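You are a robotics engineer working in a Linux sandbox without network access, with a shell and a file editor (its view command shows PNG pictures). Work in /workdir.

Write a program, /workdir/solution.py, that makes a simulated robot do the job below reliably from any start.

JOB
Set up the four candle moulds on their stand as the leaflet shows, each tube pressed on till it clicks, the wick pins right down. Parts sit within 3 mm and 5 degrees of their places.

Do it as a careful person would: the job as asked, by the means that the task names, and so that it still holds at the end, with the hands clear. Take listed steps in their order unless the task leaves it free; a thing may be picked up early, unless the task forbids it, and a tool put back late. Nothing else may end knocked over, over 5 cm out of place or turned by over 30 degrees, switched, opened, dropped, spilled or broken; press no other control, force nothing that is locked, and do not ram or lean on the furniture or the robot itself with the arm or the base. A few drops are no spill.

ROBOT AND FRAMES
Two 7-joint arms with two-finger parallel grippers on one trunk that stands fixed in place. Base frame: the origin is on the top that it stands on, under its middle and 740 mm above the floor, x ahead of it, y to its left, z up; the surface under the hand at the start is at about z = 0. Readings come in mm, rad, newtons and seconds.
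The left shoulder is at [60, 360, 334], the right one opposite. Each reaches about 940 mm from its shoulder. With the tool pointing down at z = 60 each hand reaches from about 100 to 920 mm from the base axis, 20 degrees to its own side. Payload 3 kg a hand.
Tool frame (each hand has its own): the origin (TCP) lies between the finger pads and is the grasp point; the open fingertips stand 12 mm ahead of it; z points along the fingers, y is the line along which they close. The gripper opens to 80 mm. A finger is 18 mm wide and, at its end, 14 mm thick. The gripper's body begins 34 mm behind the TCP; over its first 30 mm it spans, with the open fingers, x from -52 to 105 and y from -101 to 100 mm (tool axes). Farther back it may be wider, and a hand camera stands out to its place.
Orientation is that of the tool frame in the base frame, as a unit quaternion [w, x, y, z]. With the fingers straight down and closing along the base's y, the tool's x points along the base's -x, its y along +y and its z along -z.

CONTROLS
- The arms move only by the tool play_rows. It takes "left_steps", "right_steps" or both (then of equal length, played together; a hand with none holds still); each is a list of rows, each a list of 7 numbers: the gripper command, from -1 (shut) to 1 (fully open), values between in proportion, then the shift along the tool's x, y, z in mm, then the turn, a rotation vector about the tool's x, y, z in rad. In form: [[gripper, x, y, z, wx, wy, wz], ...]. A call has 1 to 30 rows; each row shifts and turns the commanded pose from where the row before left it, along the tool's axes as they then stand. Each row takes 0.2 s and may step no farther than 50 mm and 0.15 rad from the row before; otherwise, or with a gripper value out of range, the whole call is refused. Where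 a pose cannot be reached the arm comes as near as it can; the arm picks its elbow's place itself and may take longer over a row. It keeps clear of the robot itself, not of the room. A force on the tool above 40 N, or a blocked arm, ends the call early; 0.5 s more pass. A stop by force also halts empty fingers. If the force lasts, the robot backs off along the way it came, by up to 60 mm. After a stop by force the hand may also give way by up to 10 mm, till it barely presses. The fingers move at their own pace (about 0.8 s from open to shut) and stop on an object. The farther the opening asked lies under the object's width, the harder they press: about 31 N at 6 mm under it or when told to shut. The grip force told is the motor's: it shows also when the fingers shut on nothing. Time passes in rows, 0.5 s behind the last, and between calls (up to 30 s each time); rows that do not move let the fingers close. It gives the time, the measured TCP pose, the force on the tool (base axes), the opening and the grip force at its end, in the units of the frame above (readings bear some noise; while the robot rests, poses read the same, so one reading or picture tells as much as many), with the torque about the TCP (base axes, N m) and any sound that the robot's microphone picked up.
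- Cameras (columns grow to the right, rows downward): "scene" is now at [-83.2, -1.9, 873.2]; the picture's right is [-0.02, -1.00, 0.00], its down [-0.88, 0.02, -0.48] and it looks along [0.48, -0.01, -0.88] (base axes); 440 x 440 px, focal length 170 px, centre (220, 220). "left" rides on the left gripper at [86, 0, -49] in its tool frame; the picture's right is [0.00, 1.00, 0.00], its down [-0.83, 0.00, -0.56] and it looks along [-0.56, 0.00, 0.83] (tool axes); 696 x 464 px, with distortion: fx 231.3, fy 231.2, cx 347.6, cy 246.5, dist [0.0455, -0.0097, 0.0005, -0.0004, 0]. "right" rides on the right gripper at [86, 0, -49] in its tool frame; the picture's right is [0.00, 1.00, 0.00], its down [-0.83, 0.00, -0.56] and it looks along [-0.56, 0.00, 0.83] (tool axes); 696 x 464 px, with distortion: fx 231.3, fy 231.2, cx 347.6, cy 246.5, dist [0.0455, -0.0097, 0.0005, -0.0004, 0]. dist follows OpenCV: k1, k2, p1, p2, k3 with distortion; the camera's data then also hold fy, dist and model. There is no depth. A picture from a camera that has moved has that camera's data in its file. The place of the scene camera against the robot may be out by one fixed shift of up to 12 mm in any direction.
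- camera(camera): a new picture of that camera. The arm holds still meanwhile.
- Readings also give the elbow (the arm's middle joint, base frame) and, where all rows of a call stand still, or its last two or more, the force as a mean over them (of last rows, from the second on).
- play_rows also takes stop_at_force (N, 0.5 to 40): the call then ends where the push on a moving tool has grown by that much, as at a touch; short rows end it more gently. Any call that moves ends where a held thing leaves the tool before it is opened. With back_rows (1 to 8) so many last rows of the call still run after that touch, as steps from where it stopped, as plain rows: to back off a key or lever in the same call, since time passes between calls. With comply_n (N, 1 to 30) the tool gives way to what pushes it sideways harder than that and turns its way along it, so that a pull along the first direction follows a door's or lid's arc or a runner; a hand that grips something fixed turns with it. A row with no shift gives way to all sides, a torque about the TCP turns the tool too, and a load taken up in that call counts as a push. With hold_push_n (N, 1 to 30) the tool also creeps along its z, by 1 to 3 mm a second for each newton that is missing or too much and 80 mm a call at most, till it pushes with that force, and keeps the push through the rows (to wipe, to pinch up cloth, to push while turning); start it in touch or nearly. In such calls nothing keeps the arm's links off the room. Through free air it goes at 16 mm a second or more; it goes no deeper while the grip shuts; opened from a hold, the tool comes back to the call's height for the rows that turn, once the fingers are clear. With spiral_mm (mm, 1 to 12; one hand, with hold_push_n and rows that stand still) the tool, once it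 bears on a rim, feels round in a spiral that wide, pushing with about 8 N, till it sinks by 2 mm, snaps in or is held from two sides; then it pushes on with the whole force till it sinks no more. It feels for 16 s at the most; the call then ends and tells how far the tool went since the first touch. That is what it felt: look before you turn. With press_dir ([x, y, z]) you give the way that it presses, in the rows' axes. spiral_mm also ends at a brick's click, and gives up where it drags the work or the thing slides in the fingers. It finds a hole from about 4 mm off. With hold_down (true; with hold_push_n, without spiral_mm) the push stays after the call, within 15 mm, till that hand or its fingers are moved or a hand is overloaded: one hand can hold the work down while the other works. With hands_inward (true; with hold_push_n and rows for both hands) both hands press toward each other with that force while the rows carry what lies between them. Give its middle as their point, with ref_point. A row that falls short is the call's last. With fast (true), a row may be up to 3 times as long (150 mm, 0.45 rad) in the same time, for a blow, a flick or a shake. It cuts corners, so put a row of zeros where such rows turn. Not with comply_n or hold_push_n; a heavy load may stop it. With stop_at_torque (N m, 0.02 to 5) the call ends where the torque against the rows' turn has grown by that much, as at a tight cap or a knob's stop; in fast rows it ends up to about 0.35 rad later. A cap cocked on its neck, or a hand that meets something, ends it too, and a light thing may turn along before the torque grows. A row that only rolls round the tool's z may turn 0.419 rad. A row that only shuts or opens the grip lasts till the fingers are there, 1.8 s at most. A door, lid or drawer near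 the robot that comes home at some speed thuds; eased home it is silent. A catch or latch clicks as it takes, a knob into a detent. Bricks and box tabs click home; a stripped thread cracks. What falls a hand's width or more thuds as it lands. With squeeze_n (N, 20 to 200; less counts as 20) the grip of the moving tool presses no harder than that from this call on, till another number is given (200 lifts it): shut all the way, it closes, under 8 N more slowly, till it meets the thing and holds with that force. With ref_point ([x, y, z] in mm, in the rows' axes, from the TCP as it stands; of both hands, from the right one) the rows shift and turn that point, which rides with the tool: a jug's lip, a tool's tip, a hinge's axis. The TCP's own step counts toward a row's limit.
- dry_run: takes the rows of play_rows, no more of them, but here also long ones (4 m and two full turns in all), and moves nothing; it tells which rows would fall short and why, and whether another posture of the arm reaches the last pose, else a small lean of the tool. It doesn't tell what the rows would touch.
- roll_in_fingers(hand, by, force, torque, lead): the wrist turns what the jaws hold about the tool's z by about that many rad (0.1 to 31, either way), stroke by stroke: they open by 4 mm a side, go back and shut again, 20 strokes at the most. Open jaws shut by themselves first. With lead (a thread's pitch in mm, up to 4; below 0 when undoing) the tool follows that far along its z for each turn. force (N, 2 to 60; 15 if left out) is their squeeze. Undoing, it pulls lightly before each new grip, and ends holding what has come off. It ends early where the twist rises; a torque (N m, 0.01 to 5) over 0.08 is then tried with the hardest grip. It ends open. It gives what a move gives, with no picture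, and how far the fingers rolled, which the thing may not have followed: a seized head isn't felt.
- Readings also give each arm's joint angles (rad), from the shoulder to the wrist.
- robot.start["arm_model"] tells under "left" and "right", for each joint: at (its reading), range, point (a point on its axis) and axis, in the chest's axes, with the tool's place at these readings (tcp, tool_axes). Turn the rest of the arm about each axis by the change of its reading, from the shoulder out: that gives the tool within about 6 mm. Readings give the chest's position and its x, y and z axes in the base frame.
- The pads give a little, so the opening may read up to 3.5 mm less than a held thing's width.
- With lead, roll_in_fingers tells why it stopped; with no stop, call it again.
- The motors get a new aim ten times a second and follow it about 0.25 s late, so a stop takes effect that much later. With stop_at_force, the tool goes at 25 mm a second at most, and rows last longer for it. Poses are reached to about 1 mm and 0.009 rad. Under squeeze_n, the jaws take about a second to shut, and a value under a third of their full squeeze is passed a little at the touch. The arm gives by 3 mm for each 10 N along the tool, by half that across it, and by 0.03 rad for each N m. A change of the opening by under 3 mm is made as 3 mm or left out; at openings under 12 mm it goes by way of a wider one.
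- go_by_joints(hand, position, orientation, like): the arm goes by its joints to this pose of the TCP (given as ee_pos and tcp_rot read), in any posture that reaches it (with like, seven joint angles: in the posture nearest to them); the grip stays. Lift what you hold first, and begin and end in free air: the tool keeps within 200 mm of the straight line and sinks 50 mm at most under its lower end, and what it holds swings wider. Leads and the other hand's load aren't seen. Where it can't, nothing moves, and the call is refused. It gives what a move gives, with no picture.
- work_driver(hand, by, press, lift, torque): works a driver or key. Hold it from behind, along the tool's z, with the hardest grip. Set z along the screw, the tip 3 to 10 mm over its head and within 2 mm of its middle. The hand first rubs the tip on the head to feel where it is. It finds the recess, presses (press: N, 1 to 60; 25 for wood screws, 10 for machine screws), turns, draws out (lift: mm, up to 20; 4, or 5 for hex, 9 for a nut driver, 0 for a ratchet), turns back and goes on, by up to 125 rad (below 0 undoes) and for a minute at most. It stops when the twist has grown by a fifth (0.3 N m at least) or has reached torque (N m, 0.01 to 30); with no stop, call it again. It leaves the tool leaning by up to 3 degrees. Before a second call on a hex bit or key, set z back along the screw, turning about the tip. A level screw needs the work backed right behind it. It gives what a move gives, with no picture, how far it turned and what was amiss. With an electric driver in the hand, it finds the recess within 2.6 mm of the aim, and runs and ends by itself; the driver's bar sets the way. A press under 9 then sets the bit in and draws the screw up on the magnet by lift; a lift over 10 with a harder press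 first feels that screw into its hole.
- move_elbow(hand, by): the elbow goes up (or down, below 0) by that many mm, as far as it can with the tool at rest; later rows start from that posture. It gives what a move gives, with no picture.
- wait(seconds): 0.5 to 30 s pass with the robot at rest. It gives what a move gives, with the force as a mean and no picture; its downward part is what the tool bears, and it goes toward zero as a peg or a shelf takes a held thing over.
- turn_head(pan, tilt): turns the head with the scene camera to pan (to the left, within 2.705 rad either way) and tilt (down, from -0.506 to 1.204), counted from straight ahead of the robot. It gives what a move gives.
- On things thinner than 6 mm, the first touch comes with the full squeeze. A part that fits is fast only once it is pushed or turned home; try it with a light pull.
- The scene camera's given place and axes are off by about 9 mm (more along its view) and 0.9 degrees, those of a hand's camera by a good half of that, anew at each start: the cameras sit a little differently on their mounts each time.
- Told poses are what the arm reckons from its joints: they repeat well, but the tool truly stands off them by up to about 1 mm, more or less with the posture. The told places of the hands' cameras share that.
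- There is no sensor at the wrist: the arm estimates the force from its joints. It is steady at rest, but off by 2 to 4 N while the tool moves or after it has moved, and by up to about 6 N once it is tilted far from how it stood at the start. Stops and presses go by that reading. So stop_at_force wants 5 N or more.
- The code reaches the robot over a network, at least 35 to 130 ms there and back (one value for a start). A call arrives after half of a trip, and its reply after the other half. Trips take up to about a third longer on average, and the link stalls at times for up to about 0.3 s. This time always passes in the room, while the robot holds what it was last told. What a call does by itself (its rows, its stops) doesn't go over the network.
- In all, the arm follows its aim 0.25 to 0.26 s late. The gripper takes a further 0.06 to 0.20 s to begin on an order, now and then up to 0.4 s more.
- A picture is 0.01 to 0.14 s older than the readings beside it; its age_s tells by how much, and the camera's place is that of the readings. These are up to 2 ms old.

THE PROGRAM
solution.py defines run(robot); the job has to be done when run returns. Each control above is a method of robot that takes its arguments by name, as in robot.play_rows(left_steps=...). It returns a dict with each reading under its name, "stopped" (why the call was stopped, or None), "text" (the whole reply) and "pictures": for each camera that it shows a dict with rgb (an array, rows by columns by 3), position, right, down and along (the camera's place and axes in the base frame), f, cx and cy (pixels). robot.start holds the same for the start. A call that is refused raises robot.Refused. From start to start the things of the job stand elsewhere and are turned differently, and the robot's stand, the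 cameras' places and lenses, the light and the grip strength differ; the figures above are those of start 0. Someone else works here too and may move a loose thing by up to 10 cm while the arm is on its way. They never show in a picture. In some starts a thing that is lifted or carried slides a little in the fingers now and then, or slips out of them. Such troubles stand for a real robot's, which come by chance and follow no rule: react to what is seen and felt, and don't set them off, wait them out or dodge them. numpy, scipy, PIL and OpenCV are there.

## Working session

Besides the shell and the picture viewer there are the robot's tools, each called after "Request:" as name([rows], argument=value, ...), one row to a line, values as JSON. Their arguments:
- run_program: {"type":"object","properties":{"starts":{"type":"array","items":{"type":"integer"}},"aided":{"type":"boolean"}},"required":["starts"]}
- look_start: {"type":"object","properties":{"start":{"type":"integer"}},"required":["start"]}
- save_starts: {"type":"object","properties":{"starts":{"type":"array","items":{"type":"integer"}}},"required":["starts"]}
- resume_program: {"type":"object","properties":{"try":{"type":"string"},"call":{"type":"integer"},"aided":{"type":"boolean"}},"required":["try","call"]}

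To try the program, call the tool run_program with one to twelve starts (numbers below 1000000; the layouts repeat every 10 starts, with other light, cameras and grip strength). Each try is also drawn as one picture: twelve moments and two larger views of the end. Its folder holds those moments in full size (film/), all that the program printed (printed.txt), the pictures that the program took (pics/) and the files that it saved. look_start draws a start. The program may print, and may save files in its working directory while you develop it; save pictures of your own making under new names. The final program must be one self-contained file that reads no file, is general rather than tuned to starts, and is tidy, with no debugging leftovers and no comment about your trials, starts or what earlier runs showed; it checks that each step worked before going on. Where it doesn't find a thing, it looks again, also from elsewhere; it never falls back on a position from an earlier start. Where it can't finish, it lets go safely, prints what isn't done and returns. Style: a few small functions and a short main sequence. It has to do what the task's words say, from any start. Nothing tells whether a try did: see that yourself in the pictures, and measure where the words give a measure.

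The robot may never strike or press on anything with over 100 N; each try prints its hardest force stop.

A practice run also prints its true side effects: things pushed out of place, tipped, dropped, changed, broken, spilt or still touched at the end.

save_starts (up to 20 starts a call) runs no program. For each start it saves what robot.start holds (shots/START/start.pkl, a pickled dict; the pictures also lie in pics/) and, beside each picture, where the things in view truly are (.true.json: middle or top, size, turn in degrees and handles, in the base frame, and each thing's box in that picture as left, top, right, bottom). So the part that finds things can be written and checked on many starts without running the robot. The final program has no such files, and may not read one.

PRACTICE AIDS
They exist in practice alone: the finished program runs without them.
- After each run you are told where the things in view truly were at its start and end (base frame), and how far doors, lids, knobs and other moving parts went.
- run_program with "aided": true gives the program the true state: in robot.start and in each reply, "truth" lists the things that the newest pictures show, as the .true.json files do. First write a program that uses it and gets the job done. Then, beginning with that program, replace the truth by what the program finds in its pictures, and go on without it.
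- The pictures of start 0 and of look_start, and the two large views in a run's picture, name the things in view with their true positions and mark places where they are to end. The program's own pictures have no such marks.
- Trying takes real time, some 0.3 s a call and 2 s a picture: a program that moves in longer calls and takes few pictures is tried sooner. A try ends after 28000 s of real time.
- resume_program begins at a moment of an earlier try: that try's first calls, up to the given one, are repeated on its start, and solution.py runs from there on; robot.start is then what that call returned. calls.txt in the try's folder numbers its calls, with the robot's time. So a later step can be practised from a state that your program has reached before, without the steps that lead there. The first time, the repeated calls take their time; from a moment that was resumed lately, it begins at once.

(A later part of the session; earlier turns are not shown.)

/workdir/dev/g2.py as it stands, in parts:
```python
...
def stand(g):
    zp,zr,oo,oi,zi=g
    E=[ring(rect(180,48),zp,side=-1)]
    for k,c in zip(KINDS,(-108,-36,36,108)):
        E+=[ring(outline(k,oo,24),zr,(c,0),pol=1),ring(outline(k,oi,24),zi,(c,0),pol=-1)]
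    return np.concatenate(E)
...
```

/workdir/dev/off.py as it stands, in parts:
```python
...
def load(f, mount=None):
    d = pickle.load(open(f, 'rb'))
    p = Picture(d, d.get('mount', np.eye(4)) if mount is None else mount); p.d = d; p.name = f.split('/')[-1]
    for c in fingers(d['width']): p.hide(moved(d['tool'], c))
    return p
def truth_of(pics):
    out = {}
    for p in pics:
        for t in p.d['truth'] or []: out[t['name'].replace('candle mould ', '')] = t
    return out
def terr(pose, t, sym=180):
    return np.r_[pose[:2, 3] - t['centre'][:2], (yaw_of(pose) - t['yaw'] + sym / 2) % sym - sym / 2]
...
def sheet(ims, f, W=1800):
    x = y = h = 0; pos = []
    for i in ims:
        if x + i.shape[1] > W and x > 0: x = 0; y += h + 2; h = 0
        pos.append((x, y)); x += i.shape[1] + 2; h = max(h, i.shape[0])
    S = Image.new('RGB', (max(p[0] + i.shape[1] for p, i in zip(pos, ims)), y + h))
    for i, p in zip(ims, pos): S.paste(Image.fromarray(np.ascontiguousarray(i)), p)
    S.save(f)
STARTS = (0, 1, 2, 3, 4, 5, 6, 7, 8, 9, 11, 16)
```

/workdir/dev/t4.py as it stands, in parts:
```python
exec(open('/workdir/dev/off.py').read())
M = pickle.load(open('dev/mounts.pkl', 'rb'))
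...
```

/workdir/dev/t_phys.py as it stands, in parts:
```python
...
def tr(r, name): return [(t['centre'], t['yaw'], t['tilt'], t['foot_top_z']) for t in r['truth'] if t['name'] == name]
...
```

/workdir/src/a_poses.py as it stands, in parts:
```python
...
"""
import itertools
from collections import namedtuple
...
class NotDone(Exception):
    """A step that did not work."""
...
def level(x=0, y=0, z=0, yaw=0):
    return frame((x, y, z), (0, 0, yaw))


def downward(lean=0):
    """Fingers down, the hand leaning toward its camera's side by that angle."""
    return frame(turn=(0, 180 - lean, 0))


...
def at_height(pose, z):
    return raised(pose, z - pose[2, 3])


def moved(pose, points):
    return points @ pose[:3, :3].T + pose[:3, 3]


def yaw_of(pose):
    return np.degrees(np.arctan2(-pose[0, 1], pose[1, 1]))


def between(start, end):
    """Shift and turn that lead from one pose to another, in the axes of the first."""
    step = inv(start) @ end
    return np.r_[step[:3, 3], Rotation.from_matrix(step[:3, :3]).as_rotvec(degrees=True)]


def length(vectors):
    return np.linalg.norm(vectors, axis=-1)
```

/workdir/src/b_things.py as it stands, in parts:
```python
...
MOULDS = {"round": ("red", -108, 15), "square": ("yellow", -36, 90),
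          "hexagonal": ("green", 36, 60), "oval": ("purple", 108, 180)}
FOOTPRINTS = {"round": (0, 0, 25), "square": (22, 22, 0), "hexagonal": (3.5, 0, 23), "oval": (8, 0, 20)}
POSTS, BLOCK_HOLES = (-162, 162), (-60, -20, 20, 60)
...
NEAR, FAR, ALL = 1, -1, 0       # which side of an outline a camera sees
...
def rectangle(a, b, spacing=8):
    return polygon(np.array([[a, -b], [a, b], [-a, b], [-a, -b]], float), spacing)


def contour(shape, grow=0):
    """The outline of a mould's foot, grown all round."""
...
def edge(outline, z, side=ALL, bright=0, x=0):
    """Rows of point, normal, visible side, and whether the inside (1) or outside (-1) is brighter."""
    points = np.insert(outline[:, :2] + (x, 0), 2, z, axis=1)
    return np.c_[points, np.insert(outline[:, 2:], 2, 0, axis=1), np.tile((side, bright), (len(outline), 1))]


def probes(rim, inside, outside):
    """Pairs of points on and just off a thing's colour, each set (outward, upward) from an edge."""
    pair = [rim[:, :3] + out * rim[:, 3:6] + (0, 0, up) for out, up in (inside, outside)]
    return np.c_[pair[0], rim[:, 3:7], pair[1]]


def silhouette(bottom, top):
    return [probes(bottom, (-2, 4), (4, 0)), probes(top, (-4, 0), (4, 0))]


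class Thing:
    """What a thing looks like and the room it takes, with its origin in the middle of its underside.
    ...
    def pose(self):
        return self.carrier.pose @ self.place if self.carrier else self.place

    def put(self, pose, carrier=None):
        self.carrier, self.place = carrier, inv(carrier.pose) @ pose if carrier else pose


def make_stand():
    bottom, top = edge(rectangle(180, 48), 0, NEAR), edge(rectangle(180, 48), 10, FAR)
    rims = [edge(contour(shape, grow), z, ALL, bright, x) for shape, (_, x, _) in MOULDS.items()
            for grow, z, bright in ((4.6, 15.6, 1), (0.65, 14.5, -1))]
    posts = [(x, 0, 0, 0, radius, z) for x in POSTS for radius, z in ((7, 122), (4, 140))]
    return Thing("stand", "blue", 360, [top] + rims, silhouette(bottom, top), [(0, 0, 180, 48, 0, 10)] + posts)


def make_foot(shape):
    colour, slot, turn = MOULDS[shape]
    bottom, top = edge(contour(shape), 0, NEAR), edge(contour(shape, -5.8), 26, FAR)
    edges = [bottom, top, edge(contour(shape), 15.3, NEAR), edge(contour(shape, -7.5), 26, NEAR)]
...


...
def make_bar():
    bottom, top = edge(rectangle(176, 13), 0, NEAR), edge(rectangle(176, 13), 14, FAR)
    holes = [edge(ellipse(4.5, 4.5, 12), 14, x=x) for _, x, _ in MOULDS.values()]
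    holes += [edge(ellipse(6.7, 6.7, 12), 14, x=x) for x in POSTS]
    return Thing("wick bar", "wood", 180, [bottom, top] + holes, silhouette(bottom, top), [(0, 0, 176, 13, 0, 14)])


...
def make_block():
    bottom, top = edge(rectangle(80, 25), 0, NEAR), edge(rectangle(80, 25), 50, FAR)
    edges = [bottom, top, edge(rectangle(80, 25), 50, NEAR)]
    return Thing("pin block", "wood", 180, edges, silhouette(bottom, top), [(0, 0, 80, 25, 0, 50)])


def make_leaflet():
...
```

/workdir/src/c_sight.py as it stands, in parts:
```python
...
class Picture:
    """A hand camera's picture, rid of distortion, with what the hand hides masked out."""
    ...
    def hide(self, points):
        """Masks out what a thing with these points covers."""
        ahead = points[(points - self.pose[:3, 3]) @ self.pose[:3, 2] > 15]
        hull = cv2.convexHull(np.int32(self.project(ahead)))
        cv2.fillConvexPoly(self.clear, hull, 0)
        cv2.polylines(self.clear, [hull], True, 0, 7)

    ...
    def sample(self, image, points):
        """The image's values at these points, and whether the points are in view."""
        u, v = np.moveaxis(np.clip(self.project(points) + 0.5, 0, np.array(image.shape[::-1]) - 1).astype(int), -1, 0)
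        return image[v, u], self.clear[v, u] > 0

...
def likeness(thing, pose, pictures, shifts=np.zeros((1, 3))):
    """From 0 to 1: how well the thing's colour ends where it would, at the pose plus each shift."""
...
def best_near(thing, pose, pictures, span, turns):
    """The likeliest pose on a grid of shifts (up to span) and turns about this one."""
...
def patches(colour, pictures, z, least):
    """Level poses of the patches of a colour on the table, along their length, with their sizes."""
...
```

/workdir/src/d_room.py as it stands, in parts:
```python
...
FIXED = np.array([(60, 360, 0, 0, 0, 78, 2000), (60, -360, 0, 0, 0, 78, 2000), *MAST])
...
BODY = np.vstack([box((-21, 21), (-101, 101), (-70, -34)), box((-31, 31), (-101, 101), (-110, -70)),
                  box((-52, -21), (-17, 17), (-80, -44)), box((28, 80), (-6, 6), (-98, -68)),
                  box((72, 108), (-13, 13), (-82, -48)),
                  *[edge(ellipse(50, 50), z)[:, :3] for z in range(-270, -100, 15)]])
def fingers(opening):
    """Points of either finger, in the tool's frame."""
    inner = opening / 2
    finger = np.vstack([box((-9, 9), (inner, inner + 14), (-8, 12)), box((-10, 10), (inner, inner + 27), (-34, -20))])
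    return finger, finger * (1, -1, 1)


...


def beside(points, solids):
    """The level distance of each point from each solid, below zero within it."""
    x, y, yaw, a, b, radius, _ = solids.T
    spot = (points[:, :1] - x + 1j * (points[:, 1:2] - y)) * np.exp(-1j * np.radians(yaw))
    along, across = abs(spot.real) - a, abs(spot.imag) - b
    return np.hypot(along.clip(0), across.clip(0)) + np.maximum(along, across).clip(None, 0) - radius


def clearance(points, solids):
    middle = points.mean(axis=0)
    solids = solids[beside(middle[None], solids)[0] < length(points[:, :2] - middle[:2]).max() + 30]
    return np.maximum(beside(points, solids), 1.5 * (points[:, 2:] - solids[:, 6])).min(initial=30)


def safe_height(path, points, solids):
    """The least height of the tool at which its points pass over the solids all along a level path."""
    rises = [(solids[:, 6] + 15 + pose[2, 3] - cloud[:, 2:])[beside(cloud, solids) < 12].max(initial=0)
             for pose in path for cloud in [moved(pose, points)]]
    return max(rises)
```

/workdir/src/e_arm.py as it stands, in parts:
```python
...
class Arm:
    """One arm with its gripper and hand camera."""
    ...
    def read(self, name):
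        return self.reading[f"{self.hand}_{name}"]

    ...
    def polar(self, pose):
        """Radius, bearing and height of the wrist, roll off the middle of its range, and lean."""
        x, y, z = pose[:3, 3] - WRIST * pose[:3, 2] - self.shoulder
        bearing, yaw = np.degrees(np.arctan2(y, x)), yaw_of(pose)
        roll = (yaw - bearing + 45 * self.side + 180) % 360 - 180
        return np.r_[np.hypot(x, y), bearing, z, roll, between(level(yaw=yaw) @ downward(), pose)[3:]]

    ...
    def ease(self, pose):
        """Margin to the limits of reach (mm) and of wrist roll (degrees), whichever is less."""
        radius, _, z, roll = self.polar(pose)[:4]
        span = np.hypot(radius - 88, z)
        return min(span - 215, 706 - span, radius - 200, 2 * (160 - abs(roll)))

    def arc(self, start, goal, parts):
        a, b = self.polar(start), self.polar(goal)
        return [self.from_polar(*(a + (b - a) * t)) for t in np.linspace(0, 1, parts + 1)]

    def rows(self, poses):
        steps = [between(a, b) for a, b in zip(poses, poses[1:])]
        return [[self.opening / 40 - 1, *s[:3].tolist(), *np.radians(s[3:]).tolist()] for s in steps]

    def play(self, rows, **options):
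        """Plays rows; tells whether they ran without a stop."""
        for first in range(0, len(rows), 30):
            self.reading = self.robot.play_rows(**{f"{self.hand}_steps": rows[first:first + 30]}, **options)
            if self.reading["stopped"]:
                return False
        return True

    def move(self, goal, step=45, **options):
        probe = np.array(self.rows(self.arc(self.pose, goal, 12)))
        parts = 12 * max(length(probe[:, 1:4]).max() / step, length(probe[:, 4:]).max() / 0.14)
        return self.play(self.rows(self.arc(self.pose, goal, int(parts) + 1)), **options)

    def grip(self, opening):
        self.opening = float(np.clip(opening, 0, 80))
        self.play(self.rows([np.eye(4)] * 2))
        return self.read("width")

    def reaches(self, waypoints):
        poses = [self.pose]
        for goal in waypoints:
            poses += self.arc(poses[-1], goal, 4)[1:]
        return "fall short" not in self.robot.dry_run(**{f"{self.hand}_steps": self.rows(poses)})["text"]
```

View /workdir/v/m.png

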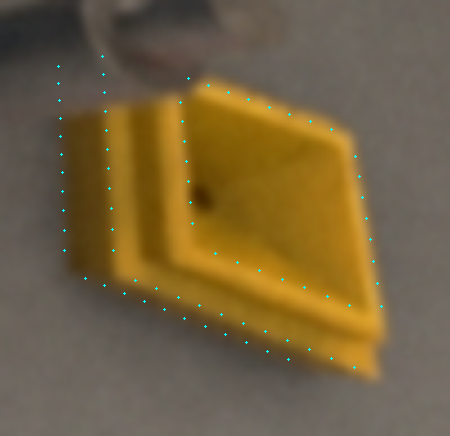

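```bash
cd /workdir; python - <<'E'
p='src/b_things.py'; s=open(p).read()
s=s.replace('''    return Thing(f"{shape} foot", colour, turn, edges, silhouette(bottom, top), [(0, 0, *FOOTPRINTS[shape], 26)], slot)''',
'''    pairs = [probes(bottom, (-2, 4), (4, 0)), probes(edge(contour(shape), 15.3, FAR), (-4, 0), (4, 8))]
    return Thing(f"{shape} foot", colour, turn, edges, pairs, [(0, 0, *FOOTPRINTS[shape], 26)], slot)''')
open(p,'w').write(s)

p='src/e_arm.py'; s=open(p).read()
s=s.replace('''        """Margin to the limits of reach (mm) and of wrist roll (degrees), whichever is less."""
        radius, _, z, roll = self.polar(pose)[:4]
        span = np.hypot(radius - 88, z)
        return min(span - 215, 706 - span, radius - 200, 2 * (160 - abs(roll)))
''','''        """The least margin to the limits of reach and of wrist roll, and of the forearm to the mast."""
        radius, bearing, z, roll = self.polar(pose)[:4]
        span = np.hypot(radius - 88, z)
        mast = length(moved(level(*self.shoulder, bearing), np.linspace((0, 0, 0), (radius, 0, 0)))[:, :2]).min()
        return min(span - 215, 706 - span, radius - 200, 2 * (160 - abs(roll)), 3 * (mast - 115))
''')
s=s.replace('''    def play(self, rows, **options):
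        """Plays rows; tells whether they ran without a stop."""
        for first in range(0, len(rows), 30):
            self.reading = self.robot.play_rows(**{f"{self.hand}_steps": rows[first:first + 30]}, **options)
            if self.reading["stopped"]:
                return False
        return True
''','''    def play(self, rows, **options):
        """Plays rows; tells whether they ran without a stop."""
        for first in range(0, len(rows), 30):
            self.reading = self.robot.play_rows(**{f"{self.hand}_steps": rows[first:first + 30]}, **options)
            if self.reading["stopped"]:
                return False
        return True

    def stay(self, **options):
        return self.play(self.rows([np.eye(4)] * 2), **options)
''')
s=s.replace('''    def grip(self, opening):
        self.opening = float(np.clip(opening, 0, 80))
        self.play(self.rows([np.eye(4)] * 2))
        return self.read("width")
''','''    def go(self, goal, **options):
        if not self.move(goal, **options) or length(between(self.pose, goal)) > 8:
            raise NotDone(f"the {self.hand} hand did not get where it should")

    def settle(self, goal):
        """Goes to a pose as exactly as the arm can."""
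        for _ in range(5):
            self.go(goal)
            miss = between(goal, self.pose)
            if length(miss[:3]) < 0.5 and length(miss[3:]) < 0.3:
                return

    def grip(self, opening):
        self.opening = float(np.clip(opening, 0, 80))
        self.stay()
        return self.read("width")

    def snap(self):
        picture = Picture(self.robot.camera(camera=self.hand)["pictures"][self.hand], self.mount)
        for finger in fingers(self.read("width")):
            picture.hide(moved(self.pose, finger))
        return picture
''')
open(p,'w').write(s)
E
cat > src/f_bench.py <<'E'
# ---------------------------------------------------------------- what is where

SURE = 0.5           # the match from which a thing counts as seen
ON_TABLE = (3, 3, 0, 0, 0, 5)
VIEWS = [(380, 30, 340, 60), (250, 40, 340, 0), (360, 40, 340, -180), (310, 40, 220, -135), (290, 0, 220, -20)]


def calibrate(arm, stand, pictures):
    """Finds the stand, and from its looks in several pictures how the arm's camera sits on its mount."""
    plates = patches(stand.colour, pictures, 8, 0.4)[:4]
    if not plates:
        raise NotDone("the stand was not found")
    pose = min(plates, key=lambda plate: abs(plate[1] - 360) + abs(plate[2] - 96))[0]
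    plate = np.vstack([edge(rectangle(180, 48), 0, NEAR), edge(rectangle(180, 48), 10, FAR)])
    masks = [copy.copy(picture) for picture in pictures]
    for mask in masks:
        mask.lab = cv2.GaussianBlur(np.dstack([mask.colours[stand.colour] * 40] * 3), (0, 0), 1.5)
    pose, _ = fit(plate, pose, masks, (20, 20, 0, 0, 0, 5), (24, 12, 6), mount_slack=(10, 10, 10, 1, 1, 1))
    for picture, mask in zip(pictures, masks):
        picture.pose = mask.pose
    pose, _ = max((fit(stand.edges, pose @ level(yaw=turn), pictures, ON_TABLE, (3,)) for turn in (0, 180)),
                  key=lambda result: result[1])
    pose, agreement = fit(stand.edges, pose, pictures, ON_TABLE, (3, 2, 2), mount_slack=(5, 5, 5, 0.5, 0.5, 0.5))
    if agreement < SURE:
        raise NotDone("the stand was not seen clearly")
    arm.mount = inv(pictures[0].told) @ pictures[0].pose
    stand.put(pose)


def match(thing, pose, pictures):
    """How well a thing shows on the table near a pose, and its exact pose there."""
    if thing.kind == "leaflet":
        return likeness(thing, pose, pictures)[0], pose
    pose, agreement = fit(thing.edges, pose, pictures, ON_TABLE, (3, 2))
    return agreement if thing.kind in ("tube", "stand") else likeness(thing, pose, pictures)[0], pose


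def search(thing, pictures):
    """The best match for a thing anywhere on the table, and its pose."""
    if thing.kind == "leaflet":
        seeds = [(level(x, y, 0, -90), 50, range(-40, 41, 5)) for x in (500, 600, 700) for y in range(-300, 301, 100)]
    else:
        z, least = (6, 0.08) if thing.kind == "tube" else (thing.solids[0, 5] / 2, 0.4)
        turns = range(0, thing.turn, 10) if thing.kind in ("foot", "tube") else range(-9, 10, 3)
        seeds = [(pose @ level(yaw=flip), 25, turns) for pose, *_ in patches(thing.colour, pictures, z, least)[:6]
                 for flip in range(0, thing.turn, 180)]
    found = [(0, None)]
    for pose, span, turns in seeds:
        _, pose = best_near(thing, pose, pictures, span, turns)
        score, pose = best_near(thing, pose, pictures, 5, range(-4, 5))
        if score > 0.05:
            found.append(match(thing, pose, pictures))
    return max(found, key=lambda result: result[0])


class Bench:
    """The arms, and the things on the table as last seen."""

    def __init__(self, robot):
        self.arms = [Arm(robot, "left"), Arm(robot, "right")]
        self.stand, self.bar, self.block, self.leaflet = make_stand(), make_bar(), make_block(), make_leaflet()
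        self.feet, self.tubes, self.pins = ([make(shape) for shape in MOULDS] for make in (make_foot, make_tube, make_pin))
        self.things = [self.stand, self.leaflet, self.block, self.bar, *self.feet, *self.tubes, *self.pins]
        for pin, x in zip(self.pins, BLOCK_HOLES):
            pin.carrier, pin.place = self.block, level(x, 0, 6)

    def solids(self, but=None):
        return solids_of(thing for thing in self.things if thing is not but and thing.pose is not None)

    def travel(self, arm, goal, load=None, least=0):
        """Up, across at a height that clears everything, and no lower than the goal."""
        z = max(least, goal[2, 3], self.height(arm, arm.pose, goal, load, load and load.place))
        arm.go(at_height(arm.pose, z))
        arm.go(at_height(goal, z))

    def height(self, arm, start, goal, load, held):
        points = np.vstack([BODY, *fingers(80)] + ([moved(held, load.edges[:, :3])] if load else []))
        path = arm.arc(at_height(start, 300), at_height(goal, 300), 24)
        return safe_height(path, points, np.vstack([self.solids(but=load), MAST]))

    def park(self, arm):
        if length(between(arm.pose, arm.rest)) > 10:
            arm.go(at_height(arm.pose, 400))
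            arm.go(arm.rest)

    def survey(self):
        """Looks over the whole table with both hands."""
        pictures = []
        for arm in self.arms:
            self.park(arm)
        for arm in self.arms:
            own = []
            for x, y, z, yaw in VIEWS:
                arm.go(at_height(arm.pose, max(z, arm.pose[2, 3])))
                arm.go(level(x, y * arm.side, z, yaw * arm.side) @ downward())
                own.append(arm.snap())
            self.park(arm)
            calibrate(arm, self.stand, own)
            pictures += own
        self.update(pictures)

    def update(self, pictures):
        """Follows the things on the table that have moved; gives those that were seen."""
        seen = []
        for thing in self.things:
            if thing.carrier or (thing.pose is not None and thing.kind == "leaflet"):
                continue
            score, pose = (0, None) if thing.pose is None else match(thing, thing.pose, pictures)
            if score > SURE:
                seen.append(thing)
            elif thing.pose is None or in_view(thing, pictures):
                better, pose = search(thing, pictures)
                if better > max(SURE, score + 0.25):
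                    thing.put(pose)
                    seen.append(thing)
        return seen


def in_view(thing, pictures):
    return any(picture.sample(picture.clear, moved(thing.pose, thing.edges[:, :3]))[1].mean() > 0.3
               for picture in pictures)


E
sed -i 's/^import itertools/import copy\nimport itertools/' src/a_poses.py
python - <<'E'
p='/workdir/src/b_things.py'; s=open(p).read()
s=s.replace('''        return self.carrier.pose @ self.place if self.carrier else self.place
''','''        if self.carrier is None:
            return self.place
        return None if self.carrier.pose is None else self.carrier.pose @ self.place
''')
open(p,'w').write(s)
E
cat > dev/t5.py <<'E'
exec(open('/workdir/dev/off.py').read())
class Rb: start = {}
R = {}; B = {}
for s in STARTS:
    t0 = time.time(); b = Bench(Rb); pics = []
    for arm in b.arms:
        own = [load(sorted(glob.glob(f'runs/007_start{s}/p*{arm.hand}*.pkl'))[i]) for i in (1, 2, 4, 5, 7)]
        calibrate(arm, b.stand, own); pics += own
    t1 = time.time(); tr = truth_of(pics)
    for t in b.things[:-4]:
        sc, pose = search(t, pics); t.put(pose); e = terr(pose, tr[t.name], t.turn)
        if t.turn == 15: e[2] = 0
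        R.setdefault(t.name, []).append(np.r_[sc, length(e[:2]), abs(e[2]), s])
    B[s] = {t.name: t.pose for t in b.things[:-4]}
    print(s, round(t1 - t0, 1), round(time.time() - t1, 1), end='; ')
print()
for k, v in R.items():
    v = np.array(v); print(f'{k:16s} score min {v[:,0].min():.2f} med {np.median(v[:,0]):.2f} err {np.sort(v[:,1])[-3:]} yaw {np.sort(v[:,2])[-3:]} worst {v[v[:,1].argmax(),3]}')
pickle.dump(B, open('dev/layouts.pkl', 'wb'))
E
python dev/t5.py
```

```text
0 0.8 7.8; 1 0.7 7.2; 2 0.6 7.5; 3 0.6 6.8; 4 0.6 7.1; 5 0.6 7.7; 6 0.7 6.9; 7 0.7 7.2; 8 0.7 7.4; 9 0.5 6.8; 11 0.7 7.9; 16 0.6 7.1; 
stand            score min 0.45 med 0.83 err [0.9  0.96 1.31] yaw [0.32 0.35 0.43] worst 5.0
leaflet          score min 0.96 med 0.98 err [6.   6.08 6.32] yaw [1. 1. 1.] worst 7.0
pin block        score min 0.90 med 0.95 err [1.78 2.13 2.27] yaw [0.31 0.4  0.49] worst 8.0
wick bar         score min 0.96 med 0.99 err [1.26 1.42 1.8 ] yaw [0.31 0.45 0.59] worst 5.0
round foot       score min 0.85 med 0.91 err [1.35 1.4  1.5 ] yaw [0. 0. 0.] worst 11.0
square foot      score min 0.91 med 0.95 err [1.31 1.71 2.39] yaw [0.58 0.68 0.91] worst 9.0
hexagonal foot   score min 0.95 med 0.98 err [1.66 1.75 1.91] yaw [1.04 3.88 6.7 ] worst 16.0
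oval foot        score min 0.94 med 1.00 err [1.45 1.81 2.02] yaw [1.11 2.08 2.44] worst 16.0
round tube       score min 0.46 med 0.66 err [2.   2.41 2.52] yaw [0. 0. 0.] worst 7.0
square tube      score min 0.53 med 0.68 err [1.91 1.95 2.02] yaw [0.4  0.46 0.49] worst 16.0
hexagonal tube   score min 0.51 med 0.75 err [1.53 1.56 1.64] yaw [1.01 1.18 8.41] worst 16.0
oval tube        score min 0.49 med 0.71 err [1.45 1.57 1.86] yaw [0.98 1.42 1.69] worst 7.0
```

```bash
cd /workdir; cat > src/g_plan.py <<'E'
# ---------------------------------------------------------------- choosing a grasp

PLAY = 14            # how much wider than a part the fingers open
HOVER = 40           # height over a grasp from which the hand takes its last look
Way = namedtuple("Way", "cost arm part grasp width start goal")


def grasps(part):
    """Tool poses on a part, each with the part's width there and a cost."""
    yaws = (0, 90) if part.name == "oval foot" else (0,)
    shifts = range(-120, 121, 20) if part.kind == "bar" else (0,)
    for yaw, shift, lean in itertools.product(yaws, shifts, range(-30, 31, 10)):
        tip = moved(downward(lean), fingers(0)[0])[:, 2].min()
        grasp = level(shift, 0, TIPS[part.kind] - tip, yaw) @ downward(lean)
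        yield grasp, np.ptp(part.edges[:, :3] @ grasp[:3, 1]), 0.3 * abs(lean) + 0.1 * abs(shift) + 0.1 * yaw


def postures(arm, part, pose, grasp, width, solids):
    """The best few of the part's like poses for this grasp: cost, wrist roll and pose."""
    found = []
    for turn in range(0, 360, part.turn):
        tool = pose @ level(yaw=turn) @ grasp
        ease = min(arm.ease(at_height(tool, z)) for z in (tool[2, 3], 125, 300))
        if ease > 0:
            body = moved(tool, BODY)
            room = min(clearance(body, solids), clearance(body, solids_at(part, pose)), body[:, 2].min())
            gap = clearance(moved(tool, np.vstack(fingers(width + PLAY))), solids)
            if room > 4 and gap > 2:
                found.append((120 / room + 50 / gap + 200 / (ease + 10), arm.polar(tool)[3], pose @ level(yaw=turn)))
    return sorted(found, key=lambda posture: posture[0])[:4]


def ways(bench, part, start, goal):
    """The ways to carry a part from one pose to another in one grasp, the best first."""
    solids, found = np.vstack([bench.solids(but=part), FIXED]), []
    for arm, (grasp, width, cost) in itertools.product(bench.arms, grasps(part)):
        for take, roll, a in (takes := postures(arm, part, start, grasp, width, solids)):
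            for give, new_roll, b in postures(arm, part, goal, grasp, width, solids):
                found.append(Way(cost + take + give + 0.02 * abs(new_roll - roll), arm, part, grasp, width, a, b))
    return sorted(found, key=lambda way: way.cost)


def first_possible(bench, candidates):
    """The first way whose paths are clear and within the arm's reach."""
    for way in candidates[:20]:
        arm, take, give = way.arm, way.start @ way.grasp, way.goal @ way.grasp
        empty = max(200, bench.height(arm, arm.pose, take))
        loaded = max(give[2, 3] + DEPTHS[way.part.kind] + 10, bench.height(arm, take, give, way.part, inv(way.grasp)))
        if max(empty, loaded) < 450:
            bench.park(*(other for other in bench.arms if other is not arm))
            if arm.reaches([at_height(arm.pose, empty), at_height(take, empty), take,
                            at_height(take, loaded), at_height(give, loaded), give]):
                return way


def way_to_seat(bench, part):
    return first_possible(bench, ways(bench, part, part.pose, bench.stand.pose @ part.seat))


def way_aside(bench, part):
    """A way to a free spot on the table from which the part can go to its seat."""
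    spots = np.mgrid[200:520:40, -440:440:40, 0:1].reshape(3, -1).T
    spots = spots[beside(spots, np.vstack([bench.solids(but=part), FIXED])).min(axis=1) > 55]
    options = []
    for spot in sorted(spots, key=lambda spot: length(spot - part.pose[:3, 3]))[:16]:
        for yaw in range(0, part.turn, 45):
            onward = ways(bench, part, level(*spot, yaw), bench.stand.pose @ part.seat)
            options += [way._replace(cost=way.cost + onward[0].cost)
                        for way in (ways(bench, part, part.pose, level(*spot, yaw))[:2] if onward else [])]
    return first_possible(bench, sorted(options, key=lambda way: way.cost))


E
python - <<'E'
p='/workdir/src/g_plan.py'; s=open(p).read()
s=s.replace('''        for take, roll, a in (takes := postures(arm, part, start, grasp, width, solids)):
            for give, new_roll, b in postures(arm, part, goal, grasp, width, solids):
                found.append(Way(cost + take + give + 0.02 * abs(new_roll - roll), arm, part, grasp, width, a, b))
''','''        takes = postures(arm, part, start, grasp, width, solids)
        gives = takes and postures(arm, part, goal, grasp, width, solids)
        for (take, roll, a), (give, new_roll, b) in itertools.product(takes, gives):
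            found.append(Way(cost + take + give + 0.02 * abs(new_roll - roll), arm, part, grasp, width, a, b))
''')
open(p,'w').write(s)
p='/workdir/src/d_room.py'; s=open(p).read()
a=s.index('def solids_of'); b=s.index('def beside')
s=s[:a]+'''def solids_at(thing, pose):
    return np.array([(*moved(pose, np.array([x, y, 0]))[:2], yaw_of(pose), a, b, radius, pose[2, 3] + top)
                     for x, y, a, b, radius, top in thing.solids])


'''+s[b:]
open(p,'w').write(s)
p='/workdir/src/f_bench.py'; s=open(p).read()
s=s.replace('''        return solids_of(thing for thing in self.things if thing is not but and thing.pose is not None)
''','''        return np.vstack([solids_at(thing, thing.pose) for thing in self.things
                          if thing is not but and thing.pose is not None])
''').replace('def height(self, arm, start, goal, load, held):','def height(self, arm, start, goal, load=None, held=None):')
open(p,'w').write(s)
E
cat > dev/t6.py <<'E'
exec(open('/workdir/dev/off.py').read())
class Rb: start = {}
B = pickle.load(open('dev/layouts.pkl', 'rb'))
def desc(w):
    g = between(downward(), level(yaw=-yaw_of(w.grasp)) @ w.grasp)
    return f'{w.part.name[:3]}{w.part.kind[0]} {w.arm.hand[0]} {w.cost:.0f} l{-g[4]:.0f}' + (f' s{w.grasp[0,3]:.0f}' if w.part.kind == 'bar' else '')
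for s in range(10):
    b = Bench(Rb); t0 = time.time()
    for t in b.things[:-4]: t.put(B[s][t.name])
    out = []
    for group in (b.feet, b.tubes, [b.bar], b.pins):
        for part in group:
            W = ways(b, part, part.pose, b.stand.pose @ part.seat)
            W2 = [w for w in W[:20] if b.height(w.arm, w.start @ w.grasp, w.goal @ w.grasp, part, inv(w.grasp)) < 450 and b.height(w.arm, w.arm.rest, w.start @ w.grasp) < 450]
            out.append(desc(W2[0]) if W2 else f'**{part.name} none {len(W)}**')
            part.put(b.stand.pose @ part.seat, b.stand)
    print(s, ' | '.join(out), round(time.time() - t0))
E
python dev/t6.py
```

```text
0 rouf l 37 l-10 | squf r 41 l10 | hexf l 26 l-20 | ovaf l 47 l20 | rout l 24 l-0 | squt r 21 l-10 | hext l 16 l-0 | ovat l 24 l10 | wicb r 38 l-0 s120 | roup l 34 l-0 | squp l 31 l-0 | hexp l 30 l-0 | ovap l 28 l-0 25
1 rouf l 33 l-10 | squf r 19 l-0 | hexf l 25 l-10 | **oval foot none 0** | rout l 29 l10 | squt r 15 l-0 | hext l 16 l-0 | ovat r 23 l-10 | wicb r 26 l-0 s60 | roup l 35 l-0 | squp l 31 l-0 | hexp l 31 l-0 | ovap l 30 l-0 27
2 rouf r 28 l10 | squf r 20 l-0 | hexf l 26 l-10 | **oval foot none 0** | rout l 21 l-0 | squt r 21 l-10 | hext l 18 l-10 | ovat r 24 l-10 | wicb r 21 l-0 s40 | roup r 31 l-0 | squp l 32 l-0 | hexp l 31 l-0 | ovap l 29 l-0 29
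3 rouf r 26 l10 | **square foot none 0** | hexf l 32 l-0 | **oval foot none 0** | rout l 20 l-0 | squt r 23 l-10 | hext l 18 l-0 | ovat r 24 l-0 | wicb r 36 l-0 s120 | roup l 33 l-0 | squp l 30 l-0 | hexp l 30 l-0 | ovap l 29 l-0 24
4 rouf r 27 l-10 | squf r 25 l10 | hexf l 31 l10 | **oval foot none 0** | rout l 31 l20 | squt r 14 l-0 | hext l 16 l-0 | ovat r 22 l-10 | **wick bar none 0** | roup l 36 l10 | squp l 32 l-0 | hexp l 31 l-0 | ovap l 29 l-0 26
5 rouf r 28 l10 | squf r 33 l-0 | hexf l 29 l-20 | **oval foot none 0** | rout l 24 l-10 | squt r 16 l-0 | hext l 18 l-0 | ovat l 22 l10 | **wick bar none 0** | roup r 31 l-0 | squp l 33 l-0 | hexp l 32 l-0 | ovap l 31 l-0 25
6 rouf r 29 l10 | squf r 19 l-0 | hexf r 28 l-0 | ovaf r 57 l20 | rout l 29 l10 | squt r 16 l-0 | hext l 16 l-0 | ovat r 26 l-10 | **wick bar none 0** | roup r 34 l-0 | squp l 31 l-0 | hexp l 31 l-0 | ovap l 33 l-10 28
7 rouf r 45 l-20 | squf r 44 l-30 | hexf l 30 l-0 | **oval foot none 0** | rout l 21 l-0 | squt r 22 l-10 | hext l 15 l-0 | ovat l 37 l10 | wicb r 24 l-0 s80 | roup r 30 l-0 | squp l 31 l-0 | hexp l 30 l-0 | ovap l 29 l-0 26
8 rouf r 27 l10 | squf r 20 l-0 | hexf l 30 l-0 | **oval foot none 0** | rout l 23 l-10 | squt l 21 l-10 | hext l 17 l-0 | ovat l 37 l10 | wicb r 28 l-0 s80 | roup l 35 l-10 | squp l 31 l-0 | hexp l 30 l-0 | ovap l 31 l-0 26
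9 rouf r 26 l10 | squf r 20 l-0 | hexf l 21 l-10 | **oval foot none 0** | rout l 22 l-0 | squt l 21 l-10 | hext l 15 l-0 | ovat r 44 l-20 | wicb l 26 l-0 s80 | roup r 34 l10 | squp l 31 l-0 | hexp l 30 l-0 | ovap l 28 l-0 25
```

```bash
cd /workdir; cat > dev/t7.py <<'E'
exec(open('/workdir/dev/off.py').read())
class Rb: start = {}
B = pickle.load(open('dev/layouts.pkl', 'rb'))
ims = []
g = np.mgrid[640:-60:-1.6, 520:-520:-1.6, 0:1].reshape(3, -1).T; H, W = len(np.arange(640, -60, -1.6)), len(np.arange(520, -520, -1.6))
col = dict(red=(255,0,0), yellow=(230,200,0), green=(0,160,0), purple=(160,0,200), blue=(60,110,200), wood=(200,140,70), white=(200,200,200), black=(0,0,0))
for s in range(10):
    b = Bench(Rb)
    for t in b.things[:-4]: t.put(B[s][t.name])
    im = np.full((H * W, 3), 255, np.uint8)
    im[beside(g, FIXED).min(1) < 0] = 120
    for t in b.things: im[beside(g, solids_at(t, t.pose)).min(1) < 0] = col[t.colour]
    im[beside(g, solids_at(b.stand, b.stand.pose)[1:]).min(1) < 0] = 0
    im = im.reshape(H, W, 3); cv2.putText(im, str(s), (10, 30), 0, 1, (0, 0, 0), 2); ims.append(cv2.resize(im, None, fx=.68, fy=.68, interpolation=cv2.INTER_AREA))
    print(s, 'bar', b.bar.pose[:2, 3], round(yaw_of(b.bar.pose)), 'stand', b.stand.pose[:2, 3], round(yaw_of(b.stand.pose)), 'oval', b.feet[3].pose[:2, 3], round(yaw_of(b.feet[3].pose)) % 180)
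sheet(ims, 'v/m.png')
E
python dev/t7.py
```

```text
0 bar [202.85 129.44] 85 stand [321.24  33.51] -88 oval [411.75 368.87] 93
1 bar [179.06  90.66] 94 stand [300.84  39.13] -98 oval [254.59 398.24] 72
2 bar [154.42  40.78] 86 stand [307.24  25.14] -87 oval [240.62 362.22] 61
3 bar [168.42 -20.53] 100 stand [295.28   4.14] -84 oval [266.11 343.13] 61
4 bar [185.71  11.16] 94 stand [291.72  48.9 ] -92 oval [189.41 341.47] 96
5 bar [142.71  56.58] 83 stand [266.31  39.15] -94 oval [215.7  405.61] 61
6 bar [133.18 -50.37] 85 stand [256.41   0.55] -99 oval [145.34 244.15] 121
7 bar [214.22 126.68] 92 stand [331.77  21.06] -94 oval [251.35 395.41] 85
8 bar [170.19  39.26] 103 stand [293.52  50.67] -92 oval [196.93 368.28] 78
9 bar [157.69 -22.21] 81 stand [323.15  18.21] -80 oval [285.92 252.86] 76
```

View /workdir/v/m.png

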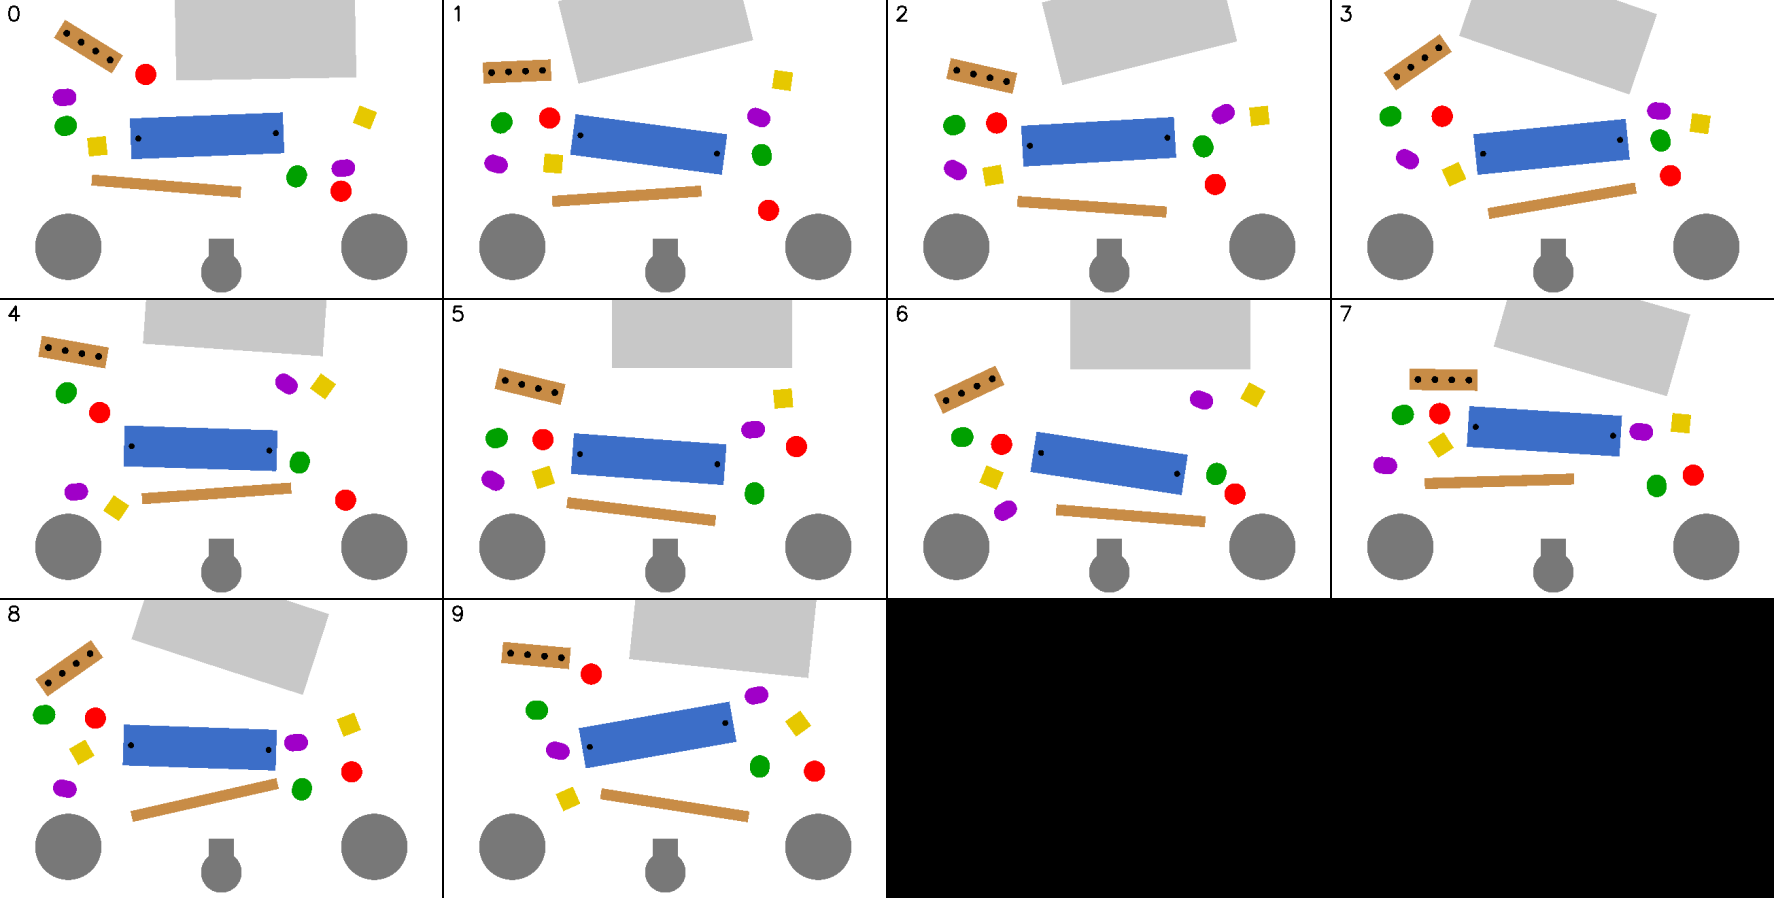

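```bash
cd /workdir; cat > dev/t8.py <<'E'
exec(open('/workdir/dev/off.py').read())
class Rb: start = {}
B = pickle.load(open('dev/layouts.pkl', 'rb'))
def why(s, name, hands=(0, 1), sel=None):
    b = Bench(Rb)
    for t in b.things[:-4]: t.put(B[s][t.name])
    part = [t for t in b.things if t.name == name][0]; solids = np.vstack([b.solids(but=part), FIXED]); rows = []
    for arm in b.arms:
        for grasp, width, cost in grasps(part):
            for turn in range(0, 360, part.turn):
                tool = part.pose @ level(yaw=turn) @ grasp
                ease = min(arm.ease(at_height(tool, z)) for z in (tool[2, 3], 125, 300)); body = moved(tool, BODY)
                room = min(clearance(body, solids), body[:, 2].min()); gap = clearance(moved(tool, np.vstack(fingers(width + PLAY))), solids)
                g = between(downward(), level(yaw=-yaw_of(grasp)) @ grasp)
                rows.append((min(ease / 2, room, gap * 2), arm.hand[0], round(yaw_of(tool)), round(-g[4]), round(width), round(grasp[0, 3]), 'ease', round(ease), arm.polar(tool)[[0, 3]].round(), 'room', round(room), 'gap', round(gap)))
    rows.sort(key=lambda r: -r[0]); print(s, name, part.pose[:2, 3])
    for r in rows[:4]: print('   ', *r[1:])
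why(3, 'square foot'); why(0, 'wick bar')
for s in (1, 2, 3, 4, 5, 7, 8, 9): why(s, 'oval foot')
E
python dev/t8.py
```

```text
3 square foot [230.58 233.73]
    r 25 20 44 0 ease 30 [ 573. -100.] room 0 gap 12
    r -155 -20 44 0 ease 30 [573.  80.] room 0 gap 12
    r 115 0 44 0 ease 126 [618.  -4.] room -3 gap 30
    r 115 20 44 0 ease 202 [565.   0.] room -4 gap 30
0 wick bar [202.85 129.44]
    r 85 -20 26 -60 ease 126 [521. -34.] room 30 gap 30
    r 85 -10 26 -60 ease 140 [487. -33.] room 30 gap 30
    r 85 -20 26 -40 ease 119 [541. -34.] room 30 gap 30
    r 85 -10 26 -40 ease 132 [506. -33.] room 30 gap 30
1 oval foot [254.59 398.24]
    r 72 10 40 0 ease 25 [746. -48.] room 8 gap 22
    r -108 -10 40 0 ease 25 [746. 132.] room 8 gap 22
    r -108 -20 40 0 ease 57 [711. 131.] room 0 gap 23
    r 72 20 40 0 ease 62 [711. -49.] room 0 gap 23
2 oval foot [240.62 362.22]
    r 151 10 56 0 ease 36 [736.  32.] room 30 gap 19
    r -29 -30 56 0 ease 35 [ 724. -142.] room 21 gap 12
    r -29 -20 56 0 ease 30 [ 729. -145.] room 27 gap 16
    r 151 0 56 0 ease 26 [744.  30.] room 30 gap 20
3 oval foot [266.11 343.13]
    r 151 10 56 0 ease 45 [726.  35.] room 30 gap 21
    r -29 -30 56 0 ease 41 [ 717. -140.] room 22 gap 20
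    r -119 0 40 0 ease 38 [733. 122.] room 25 gap 30
    r 61 0 40 0 ease 38 [733. -58.] room 25 gap 30
4 oval foot [189.41 341.47]
    r -174 20 56 0 ease 37 [737.  67.] room 16 gap 29
    r -174 30 56 0 ease 28 [750.  69.] room 9 gap 30
    r -174 10 56 0 ease 47 [724.  64.] room 7 gap 26
    r -174 0 56 0 ease 28 [713.  61.] room -2 gap 24
5 oval foot [215.7  405.61]
    r -29 -30 56 0 ease 22 [ 756. -145.] room 12 gap 30
    r 151 20 56 0 ease 12 [763.  33.] room 9 gap 30
    r -29 -20 56 0 ease 12 [ 763. -147.] room 28 gap 30
    r 151 30 56 0 ease 22 [756.  35.] room 2 gap 30
7 oval foot [251.35 395.41]
    r 85 10 40 0 ease 28 [743. -36.] room 8 gap 30
    r -95 -10 40 0 ease 28 [743. 144.] room 8 gap 30
    r 85 20 40 0 ease 64 [708. -35.] room 8 gap 30
    r -95 -20 40 0 ease 31 [708. 145.] room 8 gap 30
8 oval foot [196.93 368.28]
    r 168 10 56 0 ease 31 [741.  46.] room 13 gap 30
    r 168 20 56 0 ease 31 [743.  49.] room 5 gap 30
    r 168 0 56 0 ease 30 [741.  43.] room 5 gap 30
    r 168 30 56 0 ease 32 [746.  52.] room -9 gap 30
9 oval foot [285.92 252.86]
    r -104 20 40 0 ease 38 [725. 141.] room 30 gap 30
    r -104 10 40 0 ease 37 [689. 141.] room 22 gap 30
    r -104 0 40 0 ease 37 [653. 142.] room 14 gap 30
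    r 166 -20 56 0 ease 90 [649.  45.] room 12 gap 8
```

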